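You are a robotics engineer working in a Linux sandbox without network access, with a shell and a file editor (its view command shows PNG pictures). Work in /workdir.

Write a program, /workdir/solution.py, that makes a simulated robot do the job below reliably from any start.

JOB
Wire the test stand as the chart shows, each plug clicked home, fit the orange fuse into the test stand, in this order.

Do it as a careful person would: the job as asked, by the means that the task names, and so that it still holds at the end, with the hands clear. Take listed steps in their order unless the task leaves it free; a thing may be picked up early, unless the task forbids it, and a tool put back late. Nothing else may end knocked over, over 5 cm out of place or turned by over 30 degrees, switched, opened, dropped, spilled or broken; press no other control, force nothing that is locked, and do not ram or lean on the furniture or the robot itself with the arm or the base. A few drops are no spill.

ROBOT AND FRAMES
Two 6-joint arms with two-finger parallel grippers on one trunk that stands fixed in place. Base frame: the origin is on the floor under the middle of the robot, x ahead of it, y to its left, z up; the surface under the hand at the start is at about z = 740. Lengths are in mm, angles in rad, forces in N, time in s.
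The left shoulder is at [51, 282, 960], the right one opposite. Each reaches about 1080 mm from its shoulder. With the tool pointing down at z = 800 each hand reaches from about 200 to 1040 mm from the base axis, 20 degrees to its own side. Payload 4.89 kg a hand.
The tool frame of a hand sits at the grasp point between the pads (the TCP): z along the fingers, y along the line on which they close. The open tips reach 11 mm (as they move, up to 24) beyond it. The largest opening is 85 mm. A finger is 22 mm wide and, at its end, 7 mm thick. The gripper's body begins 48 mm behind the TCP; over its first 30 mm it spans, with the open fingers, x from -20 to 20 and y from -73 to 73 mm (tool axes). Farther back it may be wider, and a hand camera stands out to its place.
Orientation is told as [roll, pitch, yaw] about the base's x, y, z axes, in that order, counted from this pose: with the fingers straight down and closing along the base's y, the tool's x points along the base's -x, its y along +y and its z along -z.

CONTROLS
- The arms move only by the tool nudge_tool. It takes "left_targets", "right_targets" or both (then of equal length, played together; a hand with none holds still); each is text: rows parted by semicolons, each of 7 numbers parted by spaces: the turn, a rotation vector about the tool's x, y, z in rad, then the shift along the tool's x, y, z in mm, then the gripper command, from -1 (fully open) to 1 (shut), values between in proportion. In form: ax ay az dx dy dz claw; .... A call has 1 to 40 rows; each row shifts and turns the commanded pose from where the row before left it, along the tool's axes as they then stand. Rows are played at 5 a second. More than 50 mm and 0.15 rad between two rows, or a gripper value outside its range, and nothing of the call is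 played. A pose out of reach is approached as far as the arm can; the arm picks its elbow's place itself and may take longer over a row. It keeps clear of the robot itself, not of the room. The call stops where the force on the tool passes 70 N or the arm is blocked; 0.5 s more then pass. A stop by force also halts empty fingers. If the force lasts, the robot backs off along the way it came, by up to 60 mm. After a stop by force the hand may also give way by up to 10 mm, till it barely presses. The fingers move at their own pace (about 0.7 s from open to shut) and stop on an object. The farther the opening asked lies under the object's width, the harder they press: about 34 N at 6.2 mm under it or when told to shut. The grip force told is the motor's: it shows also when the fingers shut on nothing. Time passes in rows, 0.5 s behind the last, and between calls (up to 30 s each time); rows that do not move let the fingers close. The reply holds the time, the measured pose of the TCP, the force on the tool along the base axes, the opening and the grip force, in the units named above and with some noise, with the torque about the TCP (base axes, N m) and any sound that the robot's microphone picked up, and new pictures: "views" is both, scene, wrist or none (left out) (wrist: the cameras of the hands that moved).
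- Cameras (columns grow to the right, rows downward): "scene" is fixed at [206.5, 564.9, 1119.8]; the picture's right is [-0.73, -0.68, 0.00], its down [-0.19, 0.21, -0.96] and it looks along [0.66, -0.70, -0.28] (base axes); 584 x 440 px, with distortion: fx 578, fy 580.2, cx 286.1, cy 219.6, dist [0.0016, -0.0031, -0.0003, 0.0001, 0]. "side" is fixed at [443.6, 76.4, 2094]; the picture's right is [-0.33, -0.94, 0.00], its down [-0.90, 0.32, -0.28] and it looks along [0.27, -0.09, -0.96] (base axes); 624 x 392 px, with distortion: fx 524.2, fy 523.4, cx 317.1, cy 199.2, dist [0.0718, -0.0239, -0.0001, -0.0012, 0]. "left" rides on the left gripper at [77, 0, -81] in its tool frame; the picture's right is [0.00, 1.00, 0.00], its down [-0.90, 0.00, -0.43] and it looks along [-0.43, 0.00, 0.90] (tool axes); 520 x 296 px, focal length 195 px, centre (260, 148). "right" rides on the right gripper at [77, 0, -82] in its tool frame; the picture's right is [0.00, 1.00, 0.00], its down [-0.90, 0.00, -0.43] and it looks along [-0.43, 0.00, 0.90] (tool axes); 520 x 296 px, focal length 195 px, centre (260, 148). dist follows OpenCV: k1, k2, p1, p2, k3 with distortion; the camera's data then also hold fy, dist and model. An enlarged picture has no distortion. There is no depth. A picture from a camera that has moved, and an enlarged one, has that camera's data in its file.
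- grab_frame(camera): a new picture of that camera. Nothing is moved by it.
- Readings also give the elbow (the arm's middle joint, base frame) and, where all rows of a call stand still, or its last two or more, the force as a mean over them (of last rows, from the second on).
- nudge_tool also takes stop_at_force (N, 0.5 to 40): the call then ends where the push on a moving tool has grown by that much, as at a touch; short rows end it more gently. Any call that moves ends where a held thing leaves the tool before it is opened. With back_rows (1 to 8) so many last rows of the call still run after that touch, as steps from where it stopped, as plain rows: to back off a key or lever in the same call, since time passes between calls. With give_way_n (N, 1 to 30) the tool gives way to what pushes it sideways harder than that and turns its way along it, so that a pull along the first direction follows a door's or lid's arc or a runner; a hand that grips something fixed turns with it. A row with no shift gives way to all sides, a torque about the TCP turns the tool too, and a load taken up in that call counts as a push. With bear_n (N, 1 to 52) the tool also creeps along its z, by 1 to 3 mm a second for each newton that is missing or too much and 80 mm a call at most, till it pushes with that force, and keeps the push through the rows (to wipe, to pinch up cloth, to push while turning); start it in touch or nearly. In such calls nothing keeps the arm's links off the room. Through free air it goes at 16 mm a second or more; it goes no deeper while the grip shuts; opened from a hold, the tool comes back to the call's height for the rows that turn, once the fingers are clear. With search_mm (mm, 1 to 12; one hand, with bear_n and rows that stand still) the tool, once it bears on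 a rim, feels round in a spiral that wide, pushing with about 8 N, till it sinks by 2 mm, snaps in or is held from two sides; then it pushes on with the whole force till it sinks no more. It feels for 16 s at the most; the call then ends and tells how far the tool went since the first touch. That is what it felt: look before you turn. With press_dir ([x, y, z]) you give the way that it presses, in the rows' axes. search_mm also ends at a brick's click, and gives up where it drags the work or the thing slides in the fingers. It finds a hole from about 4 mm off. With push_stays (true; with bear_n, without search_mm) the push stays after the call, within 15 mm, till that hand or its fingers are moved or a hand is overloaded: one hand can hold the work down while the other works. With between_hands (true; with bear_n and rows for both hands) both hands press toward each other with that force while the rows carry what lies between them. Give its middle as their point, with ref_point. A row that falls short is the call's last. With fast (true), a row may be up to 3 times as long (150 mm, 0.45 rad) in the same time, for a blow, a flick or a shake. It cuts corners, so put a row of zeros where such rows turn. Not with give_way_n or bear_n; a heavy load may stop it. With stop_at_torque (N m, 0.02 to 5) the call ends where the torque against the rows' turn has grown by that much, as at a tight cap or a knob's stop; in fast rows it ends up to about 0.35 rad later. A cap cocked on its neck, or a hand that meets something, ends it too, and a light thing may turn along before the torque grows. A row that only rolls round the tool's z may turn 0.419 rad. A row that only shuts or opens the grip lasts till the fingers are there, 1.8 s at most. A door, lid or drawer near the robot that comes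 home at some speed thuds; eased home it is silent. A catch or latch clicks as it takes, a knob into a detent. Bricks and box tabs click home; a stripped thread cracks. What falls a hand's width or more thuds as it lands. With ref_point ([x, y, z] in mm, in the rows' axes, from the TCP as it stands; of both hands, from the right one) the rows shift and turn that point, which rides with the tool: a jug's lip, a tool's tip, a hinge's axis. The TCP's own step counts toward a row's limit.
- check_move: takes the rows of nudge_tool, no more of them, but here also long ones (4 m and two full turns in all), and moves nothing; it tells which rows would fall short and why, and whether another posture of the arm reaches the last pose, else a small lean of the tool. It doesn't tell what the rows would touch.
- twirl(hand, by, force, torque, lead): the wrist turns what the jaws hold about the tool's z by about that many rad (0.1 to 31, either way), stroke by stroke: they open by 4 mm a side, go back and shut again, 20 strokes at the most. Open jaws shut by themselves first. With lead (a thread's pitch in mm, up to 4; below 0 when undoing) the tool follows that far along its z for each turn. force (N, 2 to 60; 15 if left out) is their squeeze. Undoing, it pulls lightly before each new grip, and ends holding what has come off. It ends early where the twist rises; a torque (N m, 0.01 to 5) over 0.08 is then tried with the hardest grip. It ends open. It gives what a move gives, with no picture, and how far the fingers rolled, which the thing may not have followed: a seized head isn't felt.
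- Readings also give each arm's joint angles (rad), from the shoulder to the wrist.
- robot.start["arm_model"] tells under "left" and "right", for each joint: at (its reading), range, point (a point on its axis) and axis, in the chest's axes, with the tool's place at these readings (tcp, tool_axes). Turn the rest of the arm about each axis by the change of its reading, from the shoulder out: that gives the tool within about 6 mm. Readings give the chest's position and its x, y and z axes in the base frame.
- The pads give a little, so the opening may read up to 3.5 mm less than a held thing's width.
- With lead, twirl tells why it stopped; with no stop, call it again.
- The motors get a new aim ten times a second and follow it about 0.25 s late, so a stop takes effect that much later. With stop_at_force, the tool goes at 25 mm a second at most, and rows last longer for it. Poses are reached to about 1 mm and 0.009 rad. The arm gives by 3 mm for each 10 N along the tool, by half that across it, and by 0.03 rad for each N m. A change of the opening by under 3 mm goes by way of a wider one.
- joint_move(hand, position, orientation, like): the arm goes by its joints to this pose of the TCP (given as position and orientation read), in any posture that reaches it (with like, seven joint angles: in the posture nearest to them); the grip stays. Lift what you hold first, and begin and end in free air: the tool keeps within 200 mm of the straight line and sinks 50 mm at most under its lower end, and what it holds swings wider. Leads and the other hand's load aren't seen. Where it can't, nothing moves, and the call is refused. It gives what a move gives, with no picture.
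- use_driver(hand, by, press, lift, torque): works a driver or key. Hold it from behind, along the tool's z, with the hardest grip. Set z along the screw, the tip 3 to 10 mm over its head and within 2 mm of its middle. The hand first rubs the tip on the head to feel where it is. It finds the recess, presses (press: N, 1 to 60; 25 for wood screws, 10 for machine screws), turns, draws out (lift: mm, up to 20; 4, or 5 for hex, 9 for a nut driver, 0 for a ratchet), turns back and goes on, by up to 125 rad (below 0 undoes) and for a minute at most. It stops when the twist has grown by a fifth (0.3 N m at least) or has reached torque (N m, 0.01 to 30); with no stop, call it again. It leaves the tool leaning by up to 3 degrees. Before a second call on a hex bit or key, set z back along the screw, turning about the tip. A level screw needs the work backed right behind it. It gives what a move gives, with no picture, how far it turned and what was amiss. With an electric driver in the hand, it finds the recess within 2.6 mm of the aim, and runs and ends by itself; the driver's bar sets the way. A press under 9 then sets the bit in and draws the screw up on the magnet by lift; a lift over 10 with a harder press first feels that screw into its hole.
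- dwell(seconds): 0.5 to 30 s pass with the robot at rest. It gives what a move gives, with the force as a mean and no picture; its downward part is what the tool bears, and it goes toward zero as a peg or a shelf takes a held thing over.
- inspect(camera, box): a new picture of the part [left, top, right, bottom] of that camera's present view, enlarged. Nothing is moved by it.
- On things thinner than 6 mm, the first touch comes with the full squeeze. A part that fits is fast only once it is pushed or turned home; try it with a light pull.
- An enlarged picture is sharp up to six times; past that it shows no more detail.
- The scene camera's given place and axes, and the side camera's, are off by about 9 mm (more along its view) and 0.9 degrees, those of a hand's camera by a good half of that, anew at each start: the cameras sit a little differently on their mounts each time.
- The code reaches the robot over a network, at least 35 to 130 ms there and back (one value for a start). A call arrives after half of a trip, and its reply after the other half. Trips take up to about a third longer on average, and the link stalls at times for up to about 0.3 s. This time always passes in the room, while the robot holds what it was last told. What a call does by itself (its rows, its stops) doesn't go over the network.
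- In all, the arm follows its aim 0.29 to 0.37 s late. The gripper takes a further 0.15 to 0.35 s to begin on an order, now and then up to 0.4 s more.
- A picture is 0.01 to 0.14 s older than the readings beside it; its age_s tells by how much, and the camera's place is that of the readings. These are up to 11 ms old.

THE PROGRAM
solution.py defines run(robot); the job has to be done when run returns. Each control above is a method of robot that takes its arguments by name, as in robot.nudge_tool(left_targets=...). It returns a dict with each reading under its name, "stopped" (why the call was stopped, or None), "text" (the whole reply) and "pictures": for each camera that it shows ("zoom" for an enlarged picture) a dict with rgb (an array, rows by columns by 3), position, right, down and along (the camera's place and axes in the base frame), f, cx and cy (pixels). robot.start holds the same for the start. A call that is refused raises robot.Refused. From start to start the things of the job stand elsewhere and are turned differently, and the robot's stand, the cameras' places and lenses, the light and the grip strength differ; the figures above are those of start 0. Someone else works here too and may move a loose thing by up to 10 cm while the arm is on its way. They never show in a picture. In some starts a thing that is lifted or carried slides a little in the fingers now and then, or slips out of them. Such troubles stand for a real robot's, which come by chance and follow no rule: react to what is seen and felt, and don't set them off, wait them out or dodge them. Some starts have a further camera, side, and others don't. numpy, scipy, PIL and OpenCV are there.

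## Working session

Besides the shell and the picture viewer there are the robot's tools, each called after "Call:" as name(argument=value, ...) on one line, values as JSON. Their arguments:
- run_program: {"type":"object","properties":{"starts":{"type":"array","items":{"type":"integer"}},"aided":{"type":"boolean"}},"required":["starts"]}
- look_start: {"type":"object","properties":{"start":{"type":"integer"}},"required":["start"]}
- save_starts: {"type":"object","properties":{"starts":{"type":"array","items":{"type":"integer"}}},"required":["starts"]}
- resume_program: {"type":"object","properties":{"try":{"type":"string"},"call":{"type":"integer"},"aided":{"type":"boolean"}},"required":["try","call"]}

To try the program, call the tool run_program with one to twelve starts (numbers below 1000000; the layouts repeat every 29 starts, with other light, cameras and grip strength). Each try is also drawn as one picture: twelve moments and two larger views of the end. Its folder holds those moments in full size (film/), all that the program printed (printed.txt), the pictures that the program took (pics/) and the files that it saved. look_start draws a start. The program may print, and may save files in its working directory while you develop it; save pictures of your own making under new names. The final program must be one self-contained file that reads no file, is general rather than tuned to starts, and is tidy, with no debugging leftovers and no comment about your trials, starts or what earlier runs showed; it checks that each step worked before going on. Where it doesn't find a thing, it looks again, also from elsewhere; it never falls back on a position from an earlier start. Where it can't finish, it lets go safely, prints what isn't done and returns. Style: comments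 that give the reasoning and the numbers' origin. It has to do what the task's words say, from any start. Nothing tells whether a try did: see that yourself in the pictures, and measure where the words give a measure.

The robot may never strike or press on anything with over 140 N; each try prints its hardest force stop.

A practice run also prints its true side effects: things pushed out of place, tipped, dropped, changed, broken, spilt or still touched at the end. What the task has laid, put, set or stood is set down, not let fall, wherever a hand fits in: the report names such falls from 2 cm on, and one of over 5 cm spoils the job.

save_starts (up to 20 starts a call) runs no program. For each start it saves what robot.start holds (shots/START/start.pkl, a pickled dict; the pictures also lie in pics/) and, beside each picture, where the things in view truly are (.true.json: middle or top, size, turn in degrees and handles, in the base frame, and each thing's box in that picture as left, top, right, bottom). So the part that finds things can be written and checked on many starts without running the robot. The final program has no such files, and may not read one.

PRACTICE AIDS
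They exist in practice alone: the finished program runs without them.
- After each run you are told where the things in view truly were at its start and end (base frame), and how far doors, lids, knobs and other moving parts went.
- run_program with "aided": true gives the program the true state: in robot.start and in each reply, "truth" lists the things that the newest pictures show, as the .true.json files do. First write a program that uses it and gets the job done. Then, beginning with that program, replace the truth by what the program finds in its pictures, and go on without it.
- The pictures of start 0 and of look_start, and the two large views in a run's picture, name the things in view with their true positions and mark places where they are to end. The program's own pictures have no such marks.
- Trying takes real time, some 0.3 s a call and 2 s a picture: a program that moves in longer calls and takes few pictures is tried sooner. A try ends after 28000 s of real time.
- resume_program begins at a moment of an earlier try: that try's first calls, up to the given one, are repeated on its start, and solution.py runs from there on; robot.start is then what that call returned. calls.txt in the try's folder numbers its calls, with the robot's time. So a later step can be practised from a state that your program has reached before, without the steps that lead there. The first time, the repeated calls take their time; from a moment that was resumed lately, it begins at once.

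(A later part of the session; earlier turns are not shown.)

```bash
cd /workdir && cat runs/022_start18/debug.txt | cut -c1-220 | head -150; ls runs/022_start18 runs/022_start18/film
```

```text
state off 9.200000000000045
STEP 2 plug_in blue
bend 111.87966266821837 True
examine blue plug (([-103.8,  294.8,    6.5]), ([107.2,   0. ,  -0. ])) 0.9 [ 1.  -1.7  0.5]
aside left 4.6 [ 0. -0.  0.] [ 0.    0.   18.62] 19 (([-114.7,  137.3,    6.5]), ([0., 0., 0.]))
hover (([-104. ,  294.9,    6.5]), ([107.4,   0. ,  -0. ])) 0.88
down [1.21 0.15 0.22] False [ 0.   0.5 -0.1]
grip 12.4 [-0.8 -0.2 -0.8]
lifted [0.28 2.83 5.48] [  5.6  -1.5 -21.8] 74.9
drawn (([-186.8,  298.1,  216.8]), ([179.8,   0.1, 180. ])) [0.4 0.3 0.9] False
STEP 34 plug_in blue
options [('SIGNAL', (([-108. ,  147.5,    6.5]), ([-48.4,   0. ,   0. ]))), ('SERVO', (([-112.3,  296.5,    6.5]), ([41.6,  0. ,  0. ])))]
track right 5 [-1.46  2.57  0.46]
examine blue plug (([-104.9,  146.2,    6.5]), ([-46.,  -0.,  -0.])) 0.88 [-0.1  0.9 -0.5]
plan right 6.0 [ 0. 15.  0.] [-6.24  0.   20.64] 26
hover (([-105. ,  146. ,    6.5]), ([-46.3,  -0. ,  -0. ])) 0.87
down [-0.5  -0.39 -0.03] False [ 0.3 -0.2 -0.2]
grip 13.0 [-0.3 -0.9 -1. ]
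far [-0.2  0.5  0.1]
ready [-19.13   0.39   1.59]
ready [-17.08  -1.23  -0.93]
ready [-17.64   0.25   0.11]
pushed [-0.62 -0.42  0.16] [-11.43  -3.34  -0.6 ] True
STEP 64 plug_in blue
options [('SERVO', (([-162.7,  223.3,    6.5]), ([91.2,  0. ,  0. ])))]
track right 5 [-0.52 -0.09 -0.02]
examine blue plug (([-162.9,  222.6,    6.5]), ([91.5,  0. , -0. ])) 0.91 [ 0.4  0.2 -0.5]
plan right 6.0 [ 0. 15.  0.] [-6.24  0.   20.64] 26
hover (([-163.2,  222.5,    6.5]), ([92.2,  0. , -0. ])) 0.87
down [-1.13  0.14 -0.17] False [ 0.7 -0.3  0. ]
grip 13.0 [ 0.1 -0.8  0. ]
far [ 0.1 -0.2  0.6]
ready [-16.9   -0.22   0.5 ]
ready [-17.75  -0.55   0.59]
ready [-18.3   -0.03  -0.7 ]
ready [-18.2   -0.03  -0.6 ]
pushed [-0.23 -0.38  0.49] [-11.96  -1.85   1.8 ] True
runs/022_start18:
calls.txt
debug.txt
film
film.png
log.pkl
pics
printed.txt
snaps.pkl
solution.py

runs/022_start18/film:
00_0s.png
01_33s.png
02_57s.png
03_84s.png
04_115s.png
05_148s.png
06_184s.png
07_235s.png
08_295s.png
09_375s.png
10_444s.png
11_536s.png
```

```bash
cd /workdir && sed -n 286,436p src/6_job.py
```

```text
        debug("examine", thing.name, self.tell(frame), round(quality, 2), self.error(thing, frame))
        if quality < 0.45:
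            raise Setback(f"the {thing.name} was not seen clearly")
        return frame, obstacles(thing, frame, views, self.solids(), self.table)

    def free_spots(self, wanted):
        """The four best spots of bare table near one that is given in the stand frame."""
        wanted = to_world(self.stand, wanted)
        view = self.survey(wanted)
        cells = grid(wanted[0] + np.arange(-150, 150.0), wanted[1] + np.arange(-220, 220.0),
                     [self.table])[:, :, 0]
        bare = view.sample(masked_share(view, "table", self.solids()), cells) > 0.4
        room = cv2.distanceTransform(np.pad(bare, 1).astype(np.uint8), cv2.DIST_L2, 5)[1:-1, 1:-1]
        cells, room = cells[::15, ::15].reshape(-1, 3), room[::15, ::15].ravel()
        cost = np.linalg.norm(cells - wanted, axis=1) - 5 * np.minimum(room, 55)
        return cells[np.argsort(cost)[:4]]

    def free_places(self, thing, wanted):
        """Poses on such spots from which the thing could be fitted."""
        places = [lying(thing, spot, self.yaw + yaw)
                  for spot in self.free_spots(wanted) for yaw in thing.handy_yaws]
        places = [place for place in places if self.able_hands(thing, place)]
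        if not places:
            raise Setback(f"there is no room to lay down the {thing.name}")
        return places

    # -- Handling --
    def take(self, hand, thing, frame, grip, slack=3.0):
        """Grip the thing, after a last look in case it has been moved meanwhile.

        The fingers may stop short, or close on something thinner, by slack.
        """
        hand.width = grip.opening
        self.bad_grips.append(frame @ grip.tool)        # till it has held
        self.travel(hand, backed_off(frame @ grip.tool))
        seen, quality = fit(thing, [hand.look(frame[:3, 3], 3.5)], frame, on_table(frame))
        debug("hover", self.tell(seen), round(quality, 2))
        if quality < 0.4 or np.linalg.norm(seen[:3, 3] - frame[:3, 3]) > 3:
            raise Setback(f"the {thing.name} has moved")
        tool = seen @ grip.tool
        if hand.move(backed_off(tool, 14), step=5, stop_at_force=8):
            hand.move(tool, step=3, stop_at_force=5, rest=1)
        debug("down", to_local(tool, hand.pose[:3, 3]), bool(hand.stopped), hand.force)
        if np.linalg.norm(hand.pose[:3, 3] - tool[:3, 3]) > min(slack, 5):
            hand.move(backed_off(tool))
            raise Setback(f"the fingers met something beside the {thing.name}")
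        hand.grip(0)
        debug("grip", hand.opening, hand.force)
        if not max(thing.width - slack, 8) < hand.opening < grip.span + 3:
            self.let_go(hand, grip.opening)
            raise Setback(f"the fingers did not close on the {thing.name} alone")
        self.bad_grips.pop()
        # The pads have centred the thing and squared it to themselves.
        held = np.linalg.inv(hand.pose) @ seen
        across = np.array([0.0, np.copysign(1, held[1, 1]), 0.0])
        ahead = unit(held[:3, 0] * (1, 0, 1))
        held = pose(np.array([ahead, across, np.cross(ahead, across)]).T, held[:3, 3] * (1, 0, 1))
        self.load = Load(hand, thing, held, seen)

    def take_to_move(self, hand, thing, rough, places):
        """Grip the thing any way that serves to lay it on one of the places; tell which."""
        frame, loose = self.examine(hand, thing, rough)
        resting, grips = settled(thing, frame, self.table), moving_grips(thing)
        if resting[2, 2] < 0.5:
            grips = turning_grips(thing)
            places = places + [place @ offset([0, 0, 0, 180, 0, 0]) for place in places]
        plan = self.plan(hand, thing, resting, grips, places, loose, -np.inf)
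        x, y, z = self.on_stand(resting)
        if (plan is None or plan.score < -6) and -65 < x < 0 and abs(y) < 250 and z < 25:
            self.rake(hand, thing, frame)
            raise Setback(f"the {thing.name} had to be drawn off the stand first")
        if plan is None:
            return None
        debug("aside", hand.name, round(plan.score, 1), tool_angles(plan.grip.tool), plan.grip.tool[:3, 3], round(plan.grip.opening), self.tell(plan.goal))
        tool = np.linalg.inv(frame) @ resting @ plan.grip.tool
        self.take(hand, thing, frame, plan.grip._replace(tool=tool), slack=9)
        self.load = Load(hand, thing, np.linalg.inv(plan.grip.tool), resting)
        return plan.goal

    def grip_fitted(self, hand, thing, frame):
        """Grip a thing that is in its socket or holder."""
        plug = self.filled.pop(thing.socket, None)      # it is not in its own way
        try:
            plan = self.plan(hand, thing, frame, fitting_grips(thing), [frame])
            if plan is None:
                raise Setback(f"the fingers have no room round the {thing.name}")
            self.take(hand, thing, frame, plan.grip)
        finally:
            if plug and not self.load:
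                self.filled[plug.socket] = plug

    def rake(self, hand, thing, frame):
        """Draw a thing off the stand's face with shut fingers: behind it, or else on top of it."""
        spot = level(self.yaw, (*frame[:2, 3], self.table + thing.rest_height))
        outward = -55 * self.stand[:3, 0]
        plan = self.plan(hand, thing, spot, raking_grips(thing), [shifted(spot, outward)])
        if plan is None:
            raise Setback(f"the fingers can't get at the {thing.name}")
        tool = spot @ plan.grip.tool
        above = shifted(tool, 15 * UP)
        hand.width = 0
        self.travel(hand, backed_off(above))
        if hand.move(above, step=5, stop_at_force=6):
            on_top = not hand.move(tool, step=2, stop_at_force=3)
            press = dict(bear_n=5, press_dir=list(-UP @ hand.pose[:3, :3])) if on_top else {}
            debug("rake", tool_angles(plan.grip.tool), plan.grip.tool[:3, 3], on_top, hand.pose[2, 3] - tool[2, 3])
            hand.shift(outward, step=3, **press or dict(stop_at_force=10))
            debug("raked", hand.stopped, hand.force)
        hand.move(backed_off(hand.pose), step=20)

    def let_go(self, hand, opening):
        self.load = None
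        hand.grip(opening)
        hand.move(backed_off(hand.pose), step=20)

    def load_pose(self):
        return self.load.hand.pose @ self.load.held

    def bring(self, *frames, **options):
        """Move what is held through these poses. False if stopped on the way."""
        hand, thing, held, _ = self.load
        arrived = hand.move(*(frame @ np.linalg.inv(held) for frame in frames), **options)
        if hand.opening < 5 or "left the tool" in (hand.stopped or ""):
            debug("stopped", hand.stopped, hand.opening, self.tell(self.load_pose()))
            self.last_seen[thing.colour] = self.load_pose()[:3, 3]
            self.let_go(hand, thing.width + LET_GO)
            raise Setback(f"the {thing.name} slipped out of the fingers")
        return arrived

    def carry(self, goal):
        """Lift the load clear and take it over the goal."""
        if isinstance(self.load.thing, Fuse):
            return self.carry_fuse(goal)
        hand, plug, held, origin = self.load
        start = backed_off(hand.pose, 20) @ held
        off_face = shifted(start, self.stand[:3, 0] * min(0, -45 - self.on_stand(start)[0]))
        way = [start, self.over(off_face, CARRY), self.over(goal, CARRY)]
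        if plug.colour in self.hoist_over:
            # Hanging, a lead comes out from under the others and untwists. It is then laid in
            # a line from that spot, where its other plug stays.
            spot = self.hoist_over.pop(plug.colour)
            way.insert(2, pose(goal[:3, :3], (*spot[:2], self.table + HOIST)))
        # A free lead drags with under 1 N; it takes 9 N to pull out a plug or shift the stand.
        if not self.bring(*way, step=10, stop_at_force=4):
            self.caught.add(plug.colour)
            raise Setback(f"the {plug.colour} lead caught on something")

    def carry_fuse(self, goal):
        """Go no higher than the way needs, so that the fuse would not fall far."""
        hand, fuse, held, _ = self.load
        start = backed_off(hand.pose, 20) @ held
```

```bash
cd /workdir && cat src/1_model.py src/2_hand.py src/3_stand.py
```

```text
"""Wire the test stand as its chart shows, then fit the orange fuse.

The painted sockets of the stand serve as a target that fixes both the stand's place and the
mounts of the hand cameras. Each plug, and last the fuse, is then measured from three sides,
gripped where the fingers are free, measured again in the hand, pushed home and tried with a
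light pull. What can't be gripped as it lies is first moved to where it can.

Lengths are in mm, forces in N, angles in degrees unless rad is said. Poses are 4 x 4 matrices.
"""
from collections import namedtuple
from functools import lru_cache
from itertools import combinations, product

import cv2
import numpy as np
from scipy.ndimage import maximum_filter1d, uniform_filter
from scipy.optimize import least_squares
from scipy.spatial.transform import Rotation

# ---- The things, as measured in enlarged pictures ----------------------------------------------
# Stand frame: origin on the table under the middle of the socket face, x into the stand,
# y to the left, z up.
NOMINAL_TABLE = 740.0
SOCKETS = {"CHARGE": 203.0, "OUT": 161.0, "AUX": 103.0, "SERVO": 63.0,
           "POWER": 7.0, "SIGNAL": -35.0, "MOTOR": -77.0, "IN": -137.0}
SOCKET_Z = 42.1
HOLES = np.array([[0.0, y, SOCKET_Z] for y in SOCKETS.values()])
HOLDER = np.array([46.2, 182.0, 100.0])      # middle of the slot's mouth; the slot runs along y
STAND_BOXES = [((-3, -235, 0), (122, 235, 16)),         # board
               ((0, 138, 16), (72, 226, 91)),           # battery
               ((38, 165, 91), (55, 199, 100)),         # fuse holder
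               ((0, -163, 16), (90, 124, 70)),          # controller, driver, motor terminal
               ((25, -90, 70), (90, 20, 88)),           # cooling fins
               ((0, -230, 16), (120, -95, 85))]         # motor and its lever
CHART_BOXES = [((160, -300, 0), (400, 310, 100)),       # the chart leans back, behind the stand
               ((210, -300, 0), (400, 310, 290))]
WIRING = {"red": ("OUT", "POWER"), "blue": ("SERVO", "SIGNAL"), "yellow": ("MOTOR", "IN")}
UP = np.array([0.0, 0.0, 1.0])


class Setback(Exception):
    """A step did not work, but may if it is begun again with a fresh look."""


# ---- Geometry ----------------------------------------------------------------------------------
def pose(turn=np.eye(3), at=(0, 0, 0)):
    result = np.eye(4)
    result[:3, :3], result[:3, 3] = turn, at
    return result


def offset(six):
    """The pose of a shift (mm) and a rotation vector (degrees)."""
    return pose(Rotation.from_rotvec(np.array(six[3:], float), degrees=True).as_matrix(), six[:3])


def shifted(frame, by):
    return pose(frame[:3, :3], frame[:3, 3] + by)


def to_world(frame, points):
    return np.asarray(points, float) @ frame[:3, :3].T + frame[:3, 3]


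def to_local(frame, points):
    return (np.asarray(points, float) - frame[:3, 3]) @ frame[:3, :3]


def unit(vector):
    return vector / np.linalg.norm(vector, axis=-1, keepdims=True)


def wrap(angle):
    return (angle + 180.0) % 360.0 - 180.0


def heading(vector):
    return np.degrees(np.arctan2(vector[1], vector[0]))


def level(yaw, at=(0, 0, 0)):
    return offset([*at, 0, 0, yaw])


FINGERS_DOWN = np.diag([-1.0, 1.0, -1.0])


def tool_pose(at, yaw=0.0, tilt=0.0, roll=0.0):
    """A hand pose. With tilt > 0 the fingers point away from the camera's side, toward yaw."""
    turn = Rotation.from_euler("xyz", [roll, -tilt, yaw], degrees=True).as_matrix()
    return pose(turn @ FINGERS_DOWN, at)


def tool_angles(frame):
    roll, pitch, yaw = Rotation.from_matrix(frame[:3, :3] @ FINGERS_DOWN).as_euler("xyz", True)
    return np.array([yaw, -pitch, roll])


def grid(*axes):
    return np.stack(np.meshgrid(*axes, indexing="ij"), -1)


def corners(low, high):
    return np.array(list(product(*zip(low, high))), float)


def box_distance(points, low, high):
    """Distance of points from a box along its worst axis; below 0 inside."""
    return np.maximum(np.subtract(low, points), points - np.asarray(high)).max(-1)


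# ---- Pictures ----------------------------------------------------------------------------------
PICTURE = np.array([520.0, 296.0])
CLEAR_ROWS = 176             # the open fingers fill a hand camera's picture below this row
AIM_ROW_ANGLE = 14.0         # so targets are put this far above the optical axis
TABLE_GREEN = np.array([0.69, 1.0, 0.85])       # the table's colour under white light
# Hue, its tolerance, and the saturation half-way between the table's and the thing's own.
COLOURS = {"red": (2, 12, 0.55), "orange": (23, 9, 0.58), "yellow": (52, 12, 0.55),
           "blue": (215, 15, 0.55), "pink": (345, 12, 0.22), "table": (150, 35, 0.17)}


def white_balance(rgb):
    """Channel gains that take out a camera's colour cast, from a picture with much table."""
    red, green, blue = np.moveaxis(np.asarray(rgb, float), -1, 0)
    table = (red + blue < 1.7 * green) & (green > 25)       # the table has 1.54, any grey 2
    return TABLE_GREEN / np.median(rgb[table] / green[table, None], axis=0)


class View:
    """A picture with its camera. `told` is the camera pose as given, `frame` the corrected one."""

    def __init__(self, picture, fix=np.eye(4), gains=1.0):
        axes = Rotation.from_matrix(np.array([picture[k] for k in ("right", "down", "along")]).T)
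        self.told = pose(axes.as_matrix(), picture["position"])
        self.frame = self.told @ fix
        self.f = picture["f"]
        self.centre = np.array([picture["cx"], picture["cy"]]) - 0.5    # pixel middles are whole
        self.rgb = (picture["rgb"] * gains).astype(np.float32)
        self.grey = self.rgb.mean(-1)

    def share(self, colour):
        """For each pixel, from 0 to 1, how surely it has this colour, in light or shade."""
        smooth = cv2.GaussianBlur(self.rgb, (0, 0), 0.8)
        hue, saturation, value = cv2.split(cv2.cvtColor(smooth, cv2.COLOR_RGB2HSV))
        saturation *= value / (value + 3)           # near black, colour is only grain
        middle, tolerance, least = COLOURS[colour]
        return (np.clip(0.5 + (tolerance - np.abs(wrap(hue - middle))) / 6, 0, 1)
                * np.clip(0.5 + 2.5 * (saturation / least - 1), 0, 1))

    def project(self, points, frame=None):
        local = to_local(self.frame if frame is None else frame, points)
        return self.centre + self.f * local[..., :2] / np.maximum(local[..., 2:], 1.0)

    def onto_level(self, pixels, z):
        """Where the rays of these pixels meet the height z."""
        flat = (pixels - self.centre) / self.f
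        rays = np.concatenate([flat, np.ones_like(flat[..., :1])], -1) @ self.frame[:3, :3].T
        return self.frame[:3, 3] + rays * (z - self.frame[2, 3]) / rays[..., 2:]

    def scale(self, point):
        """Pixels per mm at a point."""
        return self.f / to_local(self.frame, point)[2]

    def sample(self, image, points, outside=0.0):
        return sample(image, self.project(points), outside)


def sample(image, pixels, outside=0.0):
    maps = pixels.reshape(pixels.shape[0], -1, 2).astype(np.float32)
    values = cv2.remap(image, maps, None, cv2.INTER_LINEAR, borderValue=(outside,) * 3)
    return values.reshape(pixels.shape[:-1] + image.shape[2:])


# ---- An arm with its hand and camera -----------------------------------------------------------
WIDEST = 85.0
TRAVEL = 140.0               # TCP height at which fingers and camera clear the 100 mm stand
MAX_ROWS = 40
SETTLE = 4                   # still rows until the arm has stopped creeping, before a picture


class Hand:
    def __init__(self, robot, name):
        self.robot, self.name = robot, name
        self.side = 1 if name == "left" else -1
        self.width = WIDEST                     # the opening asked for
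        self.snapped = False                    # heard since this was last cleared
        self.read(robot.start)
        self.fix = np.eye(4)                    # told camera pose -> true one
        self.gains = white_balance(robot.start["pictures"][name]["rgb"])
        view = View(robot.start["pictures"][name])
        self.mount = np.linalg.inv(self.pose) @ view.told
        self.f = view.f
        self.measure_arm(robot.start["arm_model"][name], robot.start["chest position"])

    def measure_arm(self, model, chest):
        """Link lengths of this arm, whose shoulder, elbow and first wrist axes are parallel."""
        base, shoulder, _, elbow, wrist1, wrist2, wrist3 = np.array(model["point"]) + chest
        across, toward = np.array(model["axis"][1]), np.array(model["axis"][5])
        self.base = base
        self.long_arm = sum(np.linalg.norm(np.cross(link, across))
                            for link in (elbow - shoulder, wrist1 - elbow))
        self.sideways = (wrist2 - base) @ across
        self.wrist_link = abs((wrist3 - wrist2) @ toward)
        self.tool_link = abs((np.add(model["tcp"], chest) - wrist2) @ np.array(model["axis"][6]))
        self.spin_limit = np.degrees(model["range"][6][1])

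    def read(self, reply):
        roll, pitch, yaw = np.degrees(reply[self.name + "_orientation"])
        self.pose = tool_pose(reply[self.name + "_position"], yaw, -pitch, roll)
        self.force = np.array(reply[self.name + "_ft_force"], float)
        self.opening = reply[self.name + "_opening"]
        self.stopped = reply["stopped"] or ("out of reach" in reply["text"] and "out of reach")
        self.snapped |= any(line.startswith("heard") and ("snap" in line or "click" in line)
                            for line in reply["text"].splitlines())

    def posture(self, frame):
        """For a tool pose: mm of reach to spare, the last joint's angle, the first wrist joint."""
        wrist = frame[:3, 3] - self.tool_link * frame[:3, 2] - self.base
        pan = np.arctan2(wrist[1], wrist[0]) - np.arcsin(self.sideways / np.hypot(*wrist[:2]))
        across = np.array([-np.sin(pan), np.cos(pan), 0.0])
        link = unit(np.cross(frame[:3, 2], across))
        first = wrist - self.wrist_link * link - self.sideways * across
        spin = np.degrees(np.arctan2(-frame[:3, 1] @ link, -frame[:3, 0] @ link))
        return self.long_arm - np.linalg.norm(first), spin, self.base + first

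    def angles(self, frame):
        """Yaw, tilt and roll, with the yaw unwrapped so that a turn keeps off the joint's stop."""
        angles, spin = tool_angles(frame), self.posture(frame)[1]
        angles[0] = spin + wrap(angles[0] - spin)
        return angles

    def within_reach(self, frame):
        """The pose, drawn in toward the shoulder as far as the arm needs."""
        inward = unit((self.base - frame[:3, 3]) * (1, 1, 0))
        return shifted(frame, inward * max(0.0, 4 - self.posture(frame)[0]))

    def way(self, start, goal, step, turn):
        """Evenly spaced tool poses after start, up to the goal."""
        first, final = (np.r_[frame[:3, 3], self.angles(frame)] for frame in (start, goal))
        change = final - first
        count = max(1, np.linalg.norm(change[:3]) / step, np.abs(change[3:]).sum() / turn)
        return [self.within_reach(tool_pose(state[:3], *state[3:]))
                for state in np.linspace(first, final, int(np.ceil(count)) + 1)[1:]]

    def move(self, *waypoints, step=35.0, turn=8.4, rest=0, **options):
        """Go through the waypoints, reckoned from the measured pose. False if stopped."""
        poses = [self.pose]
        for goal in waypoints:
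            poses += self.way(poses[-1], goal, step, turn)
        poses += poses[-1:] * rest
        rows = []
        for before, after in zip(poses, poses[1:]):
            change = np.linalg.inv(before) @ after
            row = [*Rotation.from_matrix(change[:3, :3]).as_rotvec(), *change[:3, 3],
                   1.0 - 2.0 * self.width / WIDEST]
            rows.append(" ".join(f"{value:.5f}" for value in row))
        for first in range(0, len(rows), MAX_ROWS):
            targets = {self.name + "_targets": ";".join(rows[first:first + MAX_ROWS])}
            self.read(self.robot.nudge_tool(**targets, **options))
            if self.stopped:
                return False
        return True

    def shift(self, by, **options):
        return self.move(shifted(self.pose, by), **options)

    def grip(self, width):
        self.width = width
        self.move(rest=1)

    def camera(self):
        return self.pose @ self.mount @ self.fix

    def look(self, target, zoom):
        """An enlarged picture round a point."""
        local = to_local(self.camera(), target)
        size = PICTURE / zoom
        middle = PICTURE / 2 + self.f * local[:2] / max(local[2], 1.0)
        corner = np.clip(middle - size / 2, 0, PICTURE - size)
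        box = [int(v) for v in (*corner, *(corner + size))]
        reply = self.robot.inspect(camera=self.name, box=box)
        return View(reply["pictures"]["zoom"], self.fix, self.gains)

    def pose_at(self, view):
        """The tool pose by the camera's place, which agrees with the pictures to 0.1 mm."""
        return view.told @ np.linalg.inv(self.mount)

    def aim(self, camera_at, target, yaw=0.0, roll=0.0):
        """The tool pose that puts the camera at a place, with the target clear of the fingers."""
        ahead = to_local(level(yaw, camera_at), target)
        built_in = np.degrees(np.arcsin(-self.mount[0, 2]))
        tilt = np.degrees(np.arctan2(ahead[0], -ahead[2])) + AIM_ROW_ANGLE - built_in
        frame = tool_pose((0, 0, 0), yaw, tilt, roll)
        return shifted(frame, camera_at - frame[:3, :3] @ self.mount[:3, 3])


# ---- Finding the stand -------------------------------------------------------------------------
def disc(radius):
    reach = np.arange(-np.ceil(radius), np.ceil(radius) + 1)
    return (np.linalg.norm(grid(reach, reach), axis=-1) <= radius).astype(np.uint8)


def find_holes(view, stand, slack):
    """Pixels of small dark spots with pale all round, within slack of the row of sockets."""
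    per_mm = 3
    ys = np.arange(-215 - 6 * slack, 215 + 6 * slack, 1 / per_mm)
    zs = np.arange(-slack - 8, slack + 8, 1 / per_mm) + SOCKET_Z
    face = to_world(stand, grid([0.0], ys, zs)[0])
    grey = cv2.GaussianBlur(view.sample(view.grey, face), (0, 0), 0.35 * per_mm)
    # The holes are 4.6 and 6.6 mm wide; the plates are plain for 10 mm round them.
    ring = disc(7 * per_mm)
    inner = np.pad(disc(5.5 * per_mm), (len(ring) - len(disc(5.5 * per_mm))) // 2)
    pale = cv2.erode(grey, ring - inner, borderValue=0)
    depth = (1 - cv2.dilate(grey, disc(per_mm)) / (pale + 1)) * (pale > 20)
    count, labels = cv2.connectedComponents((depth > 0.25).astype(np.uint8))
    found = []
    for label in range(1, count):
        row, column = np.argwhere(labels == label).mean(0).round().astype(int)
        half = len(inner) // 2
        window = np.s_[row - half:row + half + 1, column - half:column + half + 1]
        if grey[window].shape != inner.shape:
            continue
        # Only the rim's half-way level counts, so reflections inside the hole don't.
        darkness = (pale[row, column] - grey[window]) / (pale[row, column] - grey[row, column])
        weight = np.clip((darkness - 0.25) / 0.4, 0, 1) * inner
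        found.append(view.project(np.tensordot(weight, face[window], 2) / weight.sum()))
    return np.reshape(found, (-1, 2))


def match_row(points, z):
    """The stand pose that puts at least six sockets on these points, or None."""
    spots = points[:, 0] + 1j * points[:, 1]
    model = 1j * HOLES[:, 1]
    best, result = 5.0, None
    for a, b in product(spots, repeat=2):
        for i, j in combinations(range(len(model)), 2):
            # The uncalibrated camera's height may be off enough to stretch the row by 6 %.
            factor = (a - b) / (model[i] - model[j])
            if abs(abs(factor) - 1) > 0.06 or abs(np.angle(factor, deg=True)) > 40:
                continue
            origin = a - factor * model[i]
            miss = np.abs((origin + factor * model)[:, None] - spots).min(1)
            score = np.clip(1 - (miss / 4) ** 2, 0, 1).sum()
            if score > best:
                best = score
                result = level(np.angle(factor, deg=True), (origin.real, origin.imag, z))
    return result


def pair_holes(view, stand, slack):
    """The sockets seen in a view, as (points in the stand frame, pixels)."""
    pixels = find_holes(view, stand, slack)
    if not len(pixels):
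        return HOLES[:0], pixels
    world = to_world(stand, HOLES)
    miss = np.linalg.norm(view.project(world)[:, None] - pixels, axis=-1)
    mutual = miss.argmin(0)[miss.argmin(1)] == np.arange(len(HOLES))
    seen = mutual & (miss.min(1) < slack * view.scale(world.mean(0)))
    return HOLES[seen], pixels[miss.argmin(1)[seen]]


def adjust(stand, sightings):
    """Stand pose and camera fix that best explain one camera's (view, points, pixels)."""
    # A mount is off by about 5 mm (more along the view) and 0.5 degrees,
    # and a hole is found to about 0.25 pixels.
    spread = np.array([30.0, 30.0, 30.0, 30.0, 4.0, 4.0, 9.0, 0.4, 0.4, 0.4])

    def misses(x):
        place, fix = stand @ level(x[3], x[:3]), offset(x[4:])
        return np.concatenate([(view.project(to_world(place, points), view.told @ fix) - pixels)
                               for view, points, pixels in sightings]).ravel()

    x = least_squares(lambda x: np.r_[misses(x) / 0.25, x / spread], np.zeros(len(spread)),
                      loss="soft_l1", f_scale=2.0).x
    return stand @ level(x[3], x[:3]), offset(x[4:]), np.median(np.abs(misses(x)))
```

```bash
cd /workdir && cat src/4_things.py src/5_grips.py
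```

```text
# ---- Finding plugs and the fuse ----------------------------------------------------------------
def on_table(frame):
    """How far a pose may be off, in its own axes, if the thing can only slide and turn."""
    upright = np.abs(frame[2, :3]) > 0.7
    return np.r_[np.where(upright, 0.01, 3), np.where(upright, 8, 0.01)]


def ring(x, radius):
    turn = np.linspace(0, 2 * np.pi, 24, endpoint=False)
    return np.stack([np.full_like(turn, x), radius * np.cos(turn), radius * np.sin(turn)], -1)


def patch(x, y, z=0.0):
    """Points 1 mm apart that fill a level rectangle."""
    return grid(np.arange(x[0], x[1] + 0.1), np.arange(y[0], y[1] + 0.1), [z]).reshape(-1, 3)


def mean_at(views, images, frame, points):
    return np.mean([view.sample(image, to_world(frame, points))
                    for view, image in zip(views, images)])


class Plug:
    """Its frame: origin in the middle of the coloured barrel, x toward the pin."""
    radius, half_length, boot_end = 6.5, 13.0, -25.0
    rest_height = radius
    width = 2 * radius                          # between the pads
    shape = np.vstack([ring(half_length, radius), ring(-half_length, radius), ring(-16.6, 4.3)])
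    rest_pitch = 0.0
    handy_yaws = (0, 40, -40, 80, -80)          # to the stand, for laying it down
    grip_turns = (0, 180)                       # of the hand to the thing
    loose = (4, 4, 5, 0.01, 12, 10)             # a rough pose's errors; a plug's roll can't be seen
    body = patch((-half_length, half_length), (-radius, radius))    # where pads can touch it
    inside = patch((-11, 11), (-5, 5))
    outside = [patch((16, 20), (-5, 5)), patch((-22, -16), (-6, 6)),
               patch((-11, 11), (9, 11)), patch((-11, 11), (-11, -9))]

    def __init__(self, colour, socket=None):
        self.colour, self.socket = colour, socket
        self.name = f"{colour} plug"
        self.pin = 14.0 if colour == "blue" else 10.0
        self.nose = self.half_length + self.pin
        self.whole = np.vstack([self.shape, ring(self.nose, 2.5), ring(-37, 3)])    # with some cable

    def forwardness(self, views, frame):
        """Above 0 if this is the right way round: a black boot, then the cable, follow behind."""
        shares, greys = [view.share(self.colour) for view in views], [view.grey for view in views]
        cable = max(mean_at(views, shares, frame, patch((-34, -28), (y, y))) for y in range(-3, 4))
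        boot = mean_at(views, greys, frame, patch((-23, -19), (-1, 1)))
        return cable - boot / mean_at(views, greys, frame, self.inside)


class Fuse:
    """Its frame: origin in the middle of the orange body, x toward the blades, y across both."""
    colour, name, socket = "orange", "orange fuse", None
    half_length, rest_height, width, pin, nose = 11.0, 4.8, 29.0, 7.0, 18.0
    shape = np.vstack([corners((-10.8, -14.2, -4.2), (10.8, 14.2, 4.2)),
                       corners((-10.8, -14.7, -4.7), (-7.5, 14.7, 4.7))])
    whole = np.vstack([shape, corners((11, -12, -1), (nose, 12, 1))])
    rest_pitch = 1.6                            # the cap is thicker than the body
    handy_yaws = (180, 135, -135, 90, -90, 45, -45)
    grip_turns = np.arange(0, 360, 22.5)        # with its blades it is as long as it is wide
    loose = (4, 4, 5, 12, 12, 10)
    body = grid(np.linspace(-11, 11, 12), np.linspace(-14.2, 14.2, 15), (-4, 0, 4)).reshape(-1, 3)

    def forwardness(self, views, frame):
        """How much the two blades stand out against what lies beside and beyond them."""
        total = 0.0
        for view, side in product(views, (-1, 1)):
            def colour(x, y):
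                points = to_world(frame, patch(x, y) * (1, side, 1))
                return np.log(np.median(view.sample(view.rgb, points), 0) + 5)
            blade = colour((14, 16), (6, 10))
            total += min(np.linalg.norm(blade - other)
                         for other in (colour((14, 16), (14, 16)), colour((21, 23), (6, 10))))
        return total


def cover(view, solids):
    """A picture that is 1 on convex solids, each given by its corners, and 0 elsewhere."""
    image = np.zeros_like(view.grey)
    for solid in solids:
        if to_local(view.frame, solid)[:, 2].min() > 1:
            cv2.fillConvexPoly(image, cv2.convexHull(view.project(solid).round().astype(np.int32)), 1)
    return image


def masked_share(view, colour, solids):
    return view.share(colour) * (1 - cover(view, solids))


def template(thing, yaw, reach=30):
    """Weights that sum to 1 on the thing and are below 0 round it, for a map of 1 mm cells."""
    weights = np.zeros((2 * reach + 1,) * 2, np.float32)
    for points, weight in [(thing.inside, 1.0)] + [(part, -0.25) for part in thing.outside]:
        cells = np.round(to_world(level(yaw), points)[:, :2]).astype(int) + reach
        np.add.at(weights, tuple(cells.T), weight / len(points))
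    return weights


def detect(thing, views, solids, middle, reach, heights):
    """Rough poses of such plugs, best first, where all views agree on a patch of their colour."""
    shares = [masked_share(view, thing.colour, solids) for view in views]
    cells = grid(*(np.arange(m - r, m + r) for m, r in zip(middle, reach)), heights)
    agreed = np.min([view.sample(share, cells) for view, share in zip(views, shares)], axis=0)
    yaws = np.arange(0, 360, 10)
    best, best_yaw = np.zeros_like(agreed), np.zeros_like(agreed)
    for yaw in yaws:
        score = cv2.filter2D(agreed, -1, template(thing, yaw), borderType=cv2.BORDER_CONSTANT)
        best_yaw[score.reshape(best.shape) > best] = yaw
        best = np.maximum(best, score.reshape(best.shape))
    found = []
    while best.max() > 0.55:            # cables that lie side by side score up to 0.45
        peak = np.unravel_index(best.argmax(), best.shape)
        frame = level(best_yaw[peak], cells[peak])
        found.append(right_way_round(thing, views, frame))
        local = to_local(frame, cells)
        best[(np.abs(local[..., 0]) < 24) & (np.abs(local[..., 1]) < 0.85 * thing.width)] = 0
    return found


def locate_fuse(views, stand, middle, reach):
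    """The middle of the orange lump that all views agree on, on the table or the stand, or None."""
    cells = grid(*(np.arange(m - r, m + r, 3) for m, r in zip(middle, reach)),
                 stand[2, 3] + np.arange(-9, 135, 3))
    agreed = np.min([view.sample(view.share("orange"), cells) for view in views], axis=0) > 0.5
    x, y, z = np.moveaxis(to_local(stand, cells), -1, 0)
    agreed &= ~((x > 150) & (z > 40))                           # the chart shows a fuse too
    agreed &= ~((np.abs(x - 59) < 58) & (np.abs(y) < 232) & (z < 17))   # the board is brown
    density = uniform_filter(agreed.astype(float), 7)
    if density.max() < 0.2:                                     # the fuse fills 0.45 or more
        return None
    peak = cells[np.unravel_index(density.argmax(), density.shape)]
    return cells[agreed & (np.linalg.norm(cells - peak, axis=-1) < 30)].mean(0)


def orient_fuse(views, middle):
    """Rough poses, whichever way up, in which the fuse looks as wide as it does in all views."""
    turns = Rotation.random(4000, 0).as_matrix()
    turns = turns[turns[:, 2, 2] > 0]                           # its two faces are alike
    angles = np.linspace(0, np.pi, 8, endpoint=False)
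    ways = np.array([np.cos(angles), np.sin(angles)])
    misfit = np.zeros(len(turns))
    for view in views:
        pixels = np.argwhere(view.share("orange") > 0.5)[:, ::-1]
        pixels = pixels[np.linalg.norm(pixels - view.project(middle), axis=1)
                        < 26 * view.scale(middle)]
        if len(pixels):
            model = view.project(middle + Fuse.shape @ turns.transpose(0, 2, 1))
            misfit += np.abs(np.ptp(model @ ways, axis=1) - np.ptp(pixels @ ways, axis=0)).sum(1)
    return [pose(turn, middle) for turn in turns[np.argsort(misfit)[:6]]]


def right_way_round(thing, views, frame):
    return max(frame, frame @ level(180), key=lambda way: thing.forwardness(views, way))


def measure(thing, views, guesses, table):
    """The exact pose from rough ones and views from several sides, and how well it fits."""
    frame, _ = max((fit(thing, views, guess, thing.loose) for guess in guesses),
                   key=lambda result: result[1])
    frame, quality = fit(thing, views, right_way_round(thing, views, frame), thing.loose)
    # Height and lean are seen to about 1 mm and 3 degrees only; the table gives them far better.
    flat = lying(thing, (*frame[:2, 3], table), heading(frame[:3, 0]))
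    flat, flat_quality = fit(thing, views, flat, on_table(flat))
    if frame[2, 3] < flat[2, 3] + 2.5 and flat_quality > 0.85 * quality:
        return flat, flat_quality
    return frame, quality


def settled(thing, frame, table):
    """The pose that a leaning thing would have if it sank onto a face, at its lowest point."""
    axis = np.abs(frame[2, :3]).argmax()
    lean, _ = Rotation.align_vectors([UP], [frame[:3, axis] * np.sign(frame[2, axis])])
    result = pose(lean.as_matrix() @ frame[:3, :3], frame[:3, 3])
    lowest, bottom = (to_world(at, thing.shape)[:, 2].min() for at in (frame, result))
    return shifted(result, UP * (max(lowest, table) - bottom))


def lying(thing, spot, yaw):
    return level(yaw, spot + thing.rest_height * UP) @ offset([0, 0, 0, 0, thing.rest_pitch, 0])


def outline(view, shape, frame):
    """Points of a convex shape about 1 mm apart on its outline, and the outward normals there."""
    pixels = view.project(to_world(frame, shape))
    hull = cv2.convexHull(pixels.astype(np.float32), returnPoints=False).ravel()
    points, normals = [], []
    for a, b in zip(hull, np.roll(hull, -1)):
        along = pixels[b] - pixels[a]
        count = int(np.linalg.norm(along) / view.scale(frame[:3, 3]) + 0.7)
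        for share in (np.arange(count) + 0.5) / max(count, 1):
            points.append(shape[a] + share * (shape[b] - shape[a]))
            normals.append(unit(np.array([along[1], -along[0]])))
    return np.array(points), np.array(normals)


def find_edges(view, share, shape, frame, reach):
    """Where the colour ends near the shape's outline: (points, normals, pixels), and their part."""
    points, normals = outline(view, shape, frame)
    pixels, scale = view.project(to_world(frame, points)), view.scale(frame[:3, 3])
    steps = np.arange(-reach - 1, reach + 1.01, 0.2)
    profile = sample(share, pixels[:, None] + normals[:, None] * steps[:, None] * scale, np.nan)
    drop = np.nan_to_num(profile[:, :-10] - profile[:, 10:])    # over 2 mm, round steps[5:-5]
    middle = (drop - 0.1 * np.abs(steps[5:-5])).argmax(1)
    window = np.take_along_axis(profile, middle[:, None] + np.arange(11), 1)
    height = window[:, 0] - window[:, -1]
    seen = height > 0.5
    filled = (window[seen] - window[seen, -1:]) / height[seen, None]
    at = steps[middle[seen]] + 0.2 * (filled.sum(1) - 0.5)
    edges = pixels[seen] + normals[seen] * at[:, None] * scale
    return (points[seen], normals[seen], edges), seen.mean()


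def fit(thing, views, frame, spread):
    """The pose whose outline lies on the colour's edges, and the part of the outline that does.

    spread tells how far the first guess may be off: three shifts and three turns in its own axes.
    """
    shares = [view.share(thing.colour) for view in views]
    spread, x = np.r_[spread, 0.4], np.zeros(7)     # the last: blur swells or shrinks an outline
    for reach in (4.0, 3.0, 2.0, 1.2, 1.2):
        edges, parts = zip(*(find_edges(view, share, thing.shape, frame @ offset(x[:6]), reach)
                             for view, share in zip(views, shares)))

        def misses(x):
            moved = frame @ offset(x[:6])
            return np.concatenate([
                ((view.project(to_world(moved, points)) - pixels) * normals).sum(1)
                / view.scale(frame[:3, 3]) + x[6]
                for view, (points, normals, pixels) in zip(views, edges)])

        # Neighbouring edge points err together, so each counts as good to 0.6 mm only.
        x = least_squares(lambda x: np.r_[misses(x) / 0.6, x / spread], x, loss="soft_l1",
                          f_scale=0.5, x_scale=spread).x
    good = np.abs(misses(x)) < 0.6
    return frame @ offset(x[:6]), np.mean(parts) * good.sum() / max(len(good), 1)


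def runs_under(view, colour, plugs, solids):
    """Whether the cables of both plugs end at the stand without meeting."""
    scale = view.scale(plugs[0][:3, 3])
    lead = (masked_share(view, colour, solids) > 0.3).astype(np.uint8)
    ends = view.project([to_world(plug, [(0, 0, 0), (-32, 0, -3)]) for plug in plugs]).astype(int)
    for middle, behind_boot in ends:
        cv2.line(lead, middle, behind_boot, 1, int(6 * scale))
    _, labels = cv2.connectedComponents(cv2.dilate(lead, disc(1)))
    parts = {labels[row, column] for column, row in np.clip(ends[:, 0], 0, PICTURE.astype(int) - 1)}
    at_stand = set(labels[cv2.dilate(cover(view, solids), disc(5 * scale)) > 0])
    return len(parts) == 2 and parts <= at_stand


def obstacles(thing, frame, views, solids, table):
    """Points round the thing that all views show as filled: cables, plugs, fuse, fuse board."""
    across = np.arange(-75, 76, 1.5)
    cells = grid(across + frame[0, 3], across + frame[1, 3], table + np.arange(2, 60, 2.0))
    height = cells[..., 2] - table
    pixels = [view.project(cells) for view in views]

    def votes(images):
        return np.sum([sample(image, at) > 0.4 for image, at in zip(images, pixels)], axis=0)

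    def grown(view, image, by):
        return cv2.dilate(image, disc(by * view.scale(frame[:3, 3])))

    # Three views tell the height of a thin cable well, but not that of a thick thing. So those
    # get their known heights: 7 mm for fuse board, pins and boots, 17 for that board's holder.
    filled = (votes([1 - view.share("table") for view in views]) == len(views)) & (height < 8)
    filled |= (votes([view.share("pink") for view in views]) == len(views)) & (height < 18)
    cables = np.zeros_like(filled)
    for colour in ("red", "orange", "yellow", "blue"):
        shares = [masked_share(view, colour, solids) for view in views]
        filled |= (votes(shares) == len(views)) & (height < 14)
        thick = [grown(view, -grown(view, -share, 3.5), 6) for view, share in zip(views, shares)]
        cables |= votes([share - blob for share, blob in zip(shares, thick)]) == len(views)
    itself = votes([grown(view, cover(view, [to_world(frame, thing.whole)]), 1.5) for view in views])
    return cells[(filled & (itself < 2)) | (cables & (itself < len(views)))]


# ---- Choosing a grip ---------------------------------------------------------------------------
HOVER = 60.0                 # from this far back the camera sees the thing past the fingers
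# tool: the tool's pose in the thing's frame; span: the thing's width between the pads
Grip = namedtuple("Grip", "tool span opening cost")
Plan = namedtuple("Plan", "score grip goal")        # goal: the pose that the thing is taken to


def backed_off(tool, by=HOVER):
    return tool @ pose(at=(0, 0, -by))


def tip_length(opening):
    """The fingertips swing from 11 mm beyond the TCP when open to 24.2 mm when shut."""
    return 24.2 - 13.2 * (opening / WIDEST) ** 2.7


def hand_boxes(opening, tip):
    """Pads, knuckles, linkage in three steps, wrist, camera with its way in; in the tool frame."""
    half = opening / 2
    return [((-11, -half - 7.5, -90), (11, half + 7.5, tip)),
            ((-11, -half - 15, -90), (11, half + 15, tip - 9)),
            ((-20, -half - 33, -90), (20, half + 33, tip - 38)),
            ((-20, -half / 2 - 47, -90), (20, half / 2 + 47, -28)),
            ((-20, -66, -90), (20, 66, -40)),
            ((-45, -45, -330), (45, 45, -78)),
            ((45, -22, -120 - HOVER), (105, 22, -76))]


@lru_cache
def hand_edges(opening, tip):
    """Points 5 mm apart on the edges of the hand's boxes."""
    points = []
    for low, high in hand_boxes(opening, tip):
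        for a, b in combinations(corners(low, high), 2):
            if np.count_nonzero(a != b) == 1:
                points.append(np.linspace(a, b, int(np.linalg.norm(b - a) / 5) + 2))
    return np.vstack(points)


def make_grip(thing, heading_frame, tilt, along, dip, opening, cost):
    """The fingertips' middle is `along` the hand's heading, their lowest corner `dip` down."""
    tips = heading_frame @ tool_pose((along, 0, 11 * abs(np.sin(np.radians(tilt))) - dip), 0, tilt)
    span = np.ptp(to_local(heading_frame, thing.whole)[:, 1])
    return Grip(tips @ pose(at=(0, 0, -tip_length(thing.width))), span, opening, cost)


def fitting_grips(thing):
    """Grips with which the thing can be pushed home. Costs are in mm of clearance."""
    if isinstance(thing, Plug):
        # Leaning back keeps the hand off the stand and gains reach, but shortens the hold.
        return [make_grip(thing, level(0), tilt, along, dip, opening,
                          0.1 * abs(tilt - 15) - 0.3 * along + 0.2 * (26 - opening)
                          + 0.8 * (5.5 - dip))
                for tilt, along, dip, opening
                in product((5, 10, 15, 20, 25, 30), (0, -2.5, -5), (5.5, 4), (26, 22, 18.5))]
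    # The fuse lies flat and has to stand, so the hand leans one way to take it and the other
    # way to fit it. Its lowest corner stays near the cap, to keep the fingers above the holder.
    return [make_grip(thing, level(180), -tilt, 5 - 11 * np.cos(np.radians(tilt)), 3.9, opening,
                      0.2 * abs(tilt - 42) + 0.2 * (44 - opening))
            for tilt, opening in product((38, 42, 46), (44, 39, 35))]


def turning_grips(fuse):
    """Grips that turn a fuse between standing and lying: the fitting one, from every edge."""
    grip = min(fitting_grips(fuse), key=lambda grip: grip.cost)
    return [grip._replace(tool=offset([0, 0, 0, face, 0, 0]) @ level(turn) @ grip.tool)
            for face, turn in product((0, 180), (0, 90, 180, 270))]


def hold_depth(thing, tool):
    """How far inside its pad's edges the thing touches, on the worse side."""
    x, y, z = to_local(tool, thing.body).T
    depth = np.minimum(11 - np.abs(x), tip_length(thing.width) - z)
    return min(depth[side * y > (side * y).max() - 1].max() for side in (-1, 1))


def moving_grips(thing):
    """Grips that are only good for laying the thing elsewhere."""
    grips = []
    for turn in thing.grip_turns:
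        across = to_local(level(turn), thing.whole)[:, 1]
        heading_frame = level(turn) @ pose(at=(0, (across.min() + across.max()) / 2, 0))
        slant = 2 * abs(np.sin(np.radians(2 * turn))) + abs(np.sin(np.radians(turn)))
        for tilt, along, higher, gap in product((0, 15, -15, 28, 42), (0, -5, 5, -9, 9), (0, 2, 4),
                                                (13, 6)):
            # A leaning finger holds near its lowest corner, so that is brought toward the middle.
            grip = make_grip(thing, heading_frame, tilt, along + 0.15 * tilt,
                             thing.rest_height - 1 - higher, np.ptp(across) + gap,
                             slant + 0.04 * abs(tilt) + 0.03 * along ** 2 + 0.2 * (13 - gap))
            depth = hold_depth(thing, grip.tool)
            if depth > 1.4:
                grips.append(grip._replace(cost=grip.cost + max(0.0, 5.5 - depth)))
    return grips


def raking_grips(thing):
    """Shut fingers that lean back, their lowest corner as far beyond the thing as may be."""
    grips = []
    for tilt, turn, beyond, aside in product((20, 35, 50), (0, 90, -90),
                                             np.arange(-4, thing.width / 2 + 9, 3),
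                                             np.linspace(-0.4, 0.4, 5) * thing.width):
        corner = offset([beyond, aside, 2.5 - thing.rest_height, 0, -tilt, 0])
        tool = corner @ tool_pose((7.5 if turn else 11, 0, tip_length(0)), turn)
        cost = 0.03 * tilt + 0.03 * abs(turn) + 0.3 * abs(aside) - 0.4 * beyond
        grips.append(Grip(tool, 0, 0, cost))
    return grips


def hand_distance(thing, tool, opening, points):
    """How far each point is from the hand; below 0 inside it."""
    local = to_local(tool, points)
    return np.min([box_distance(local, *box)
                   for box in hand_boxes(opening, tip_length(thing.width))], axis=0)
```

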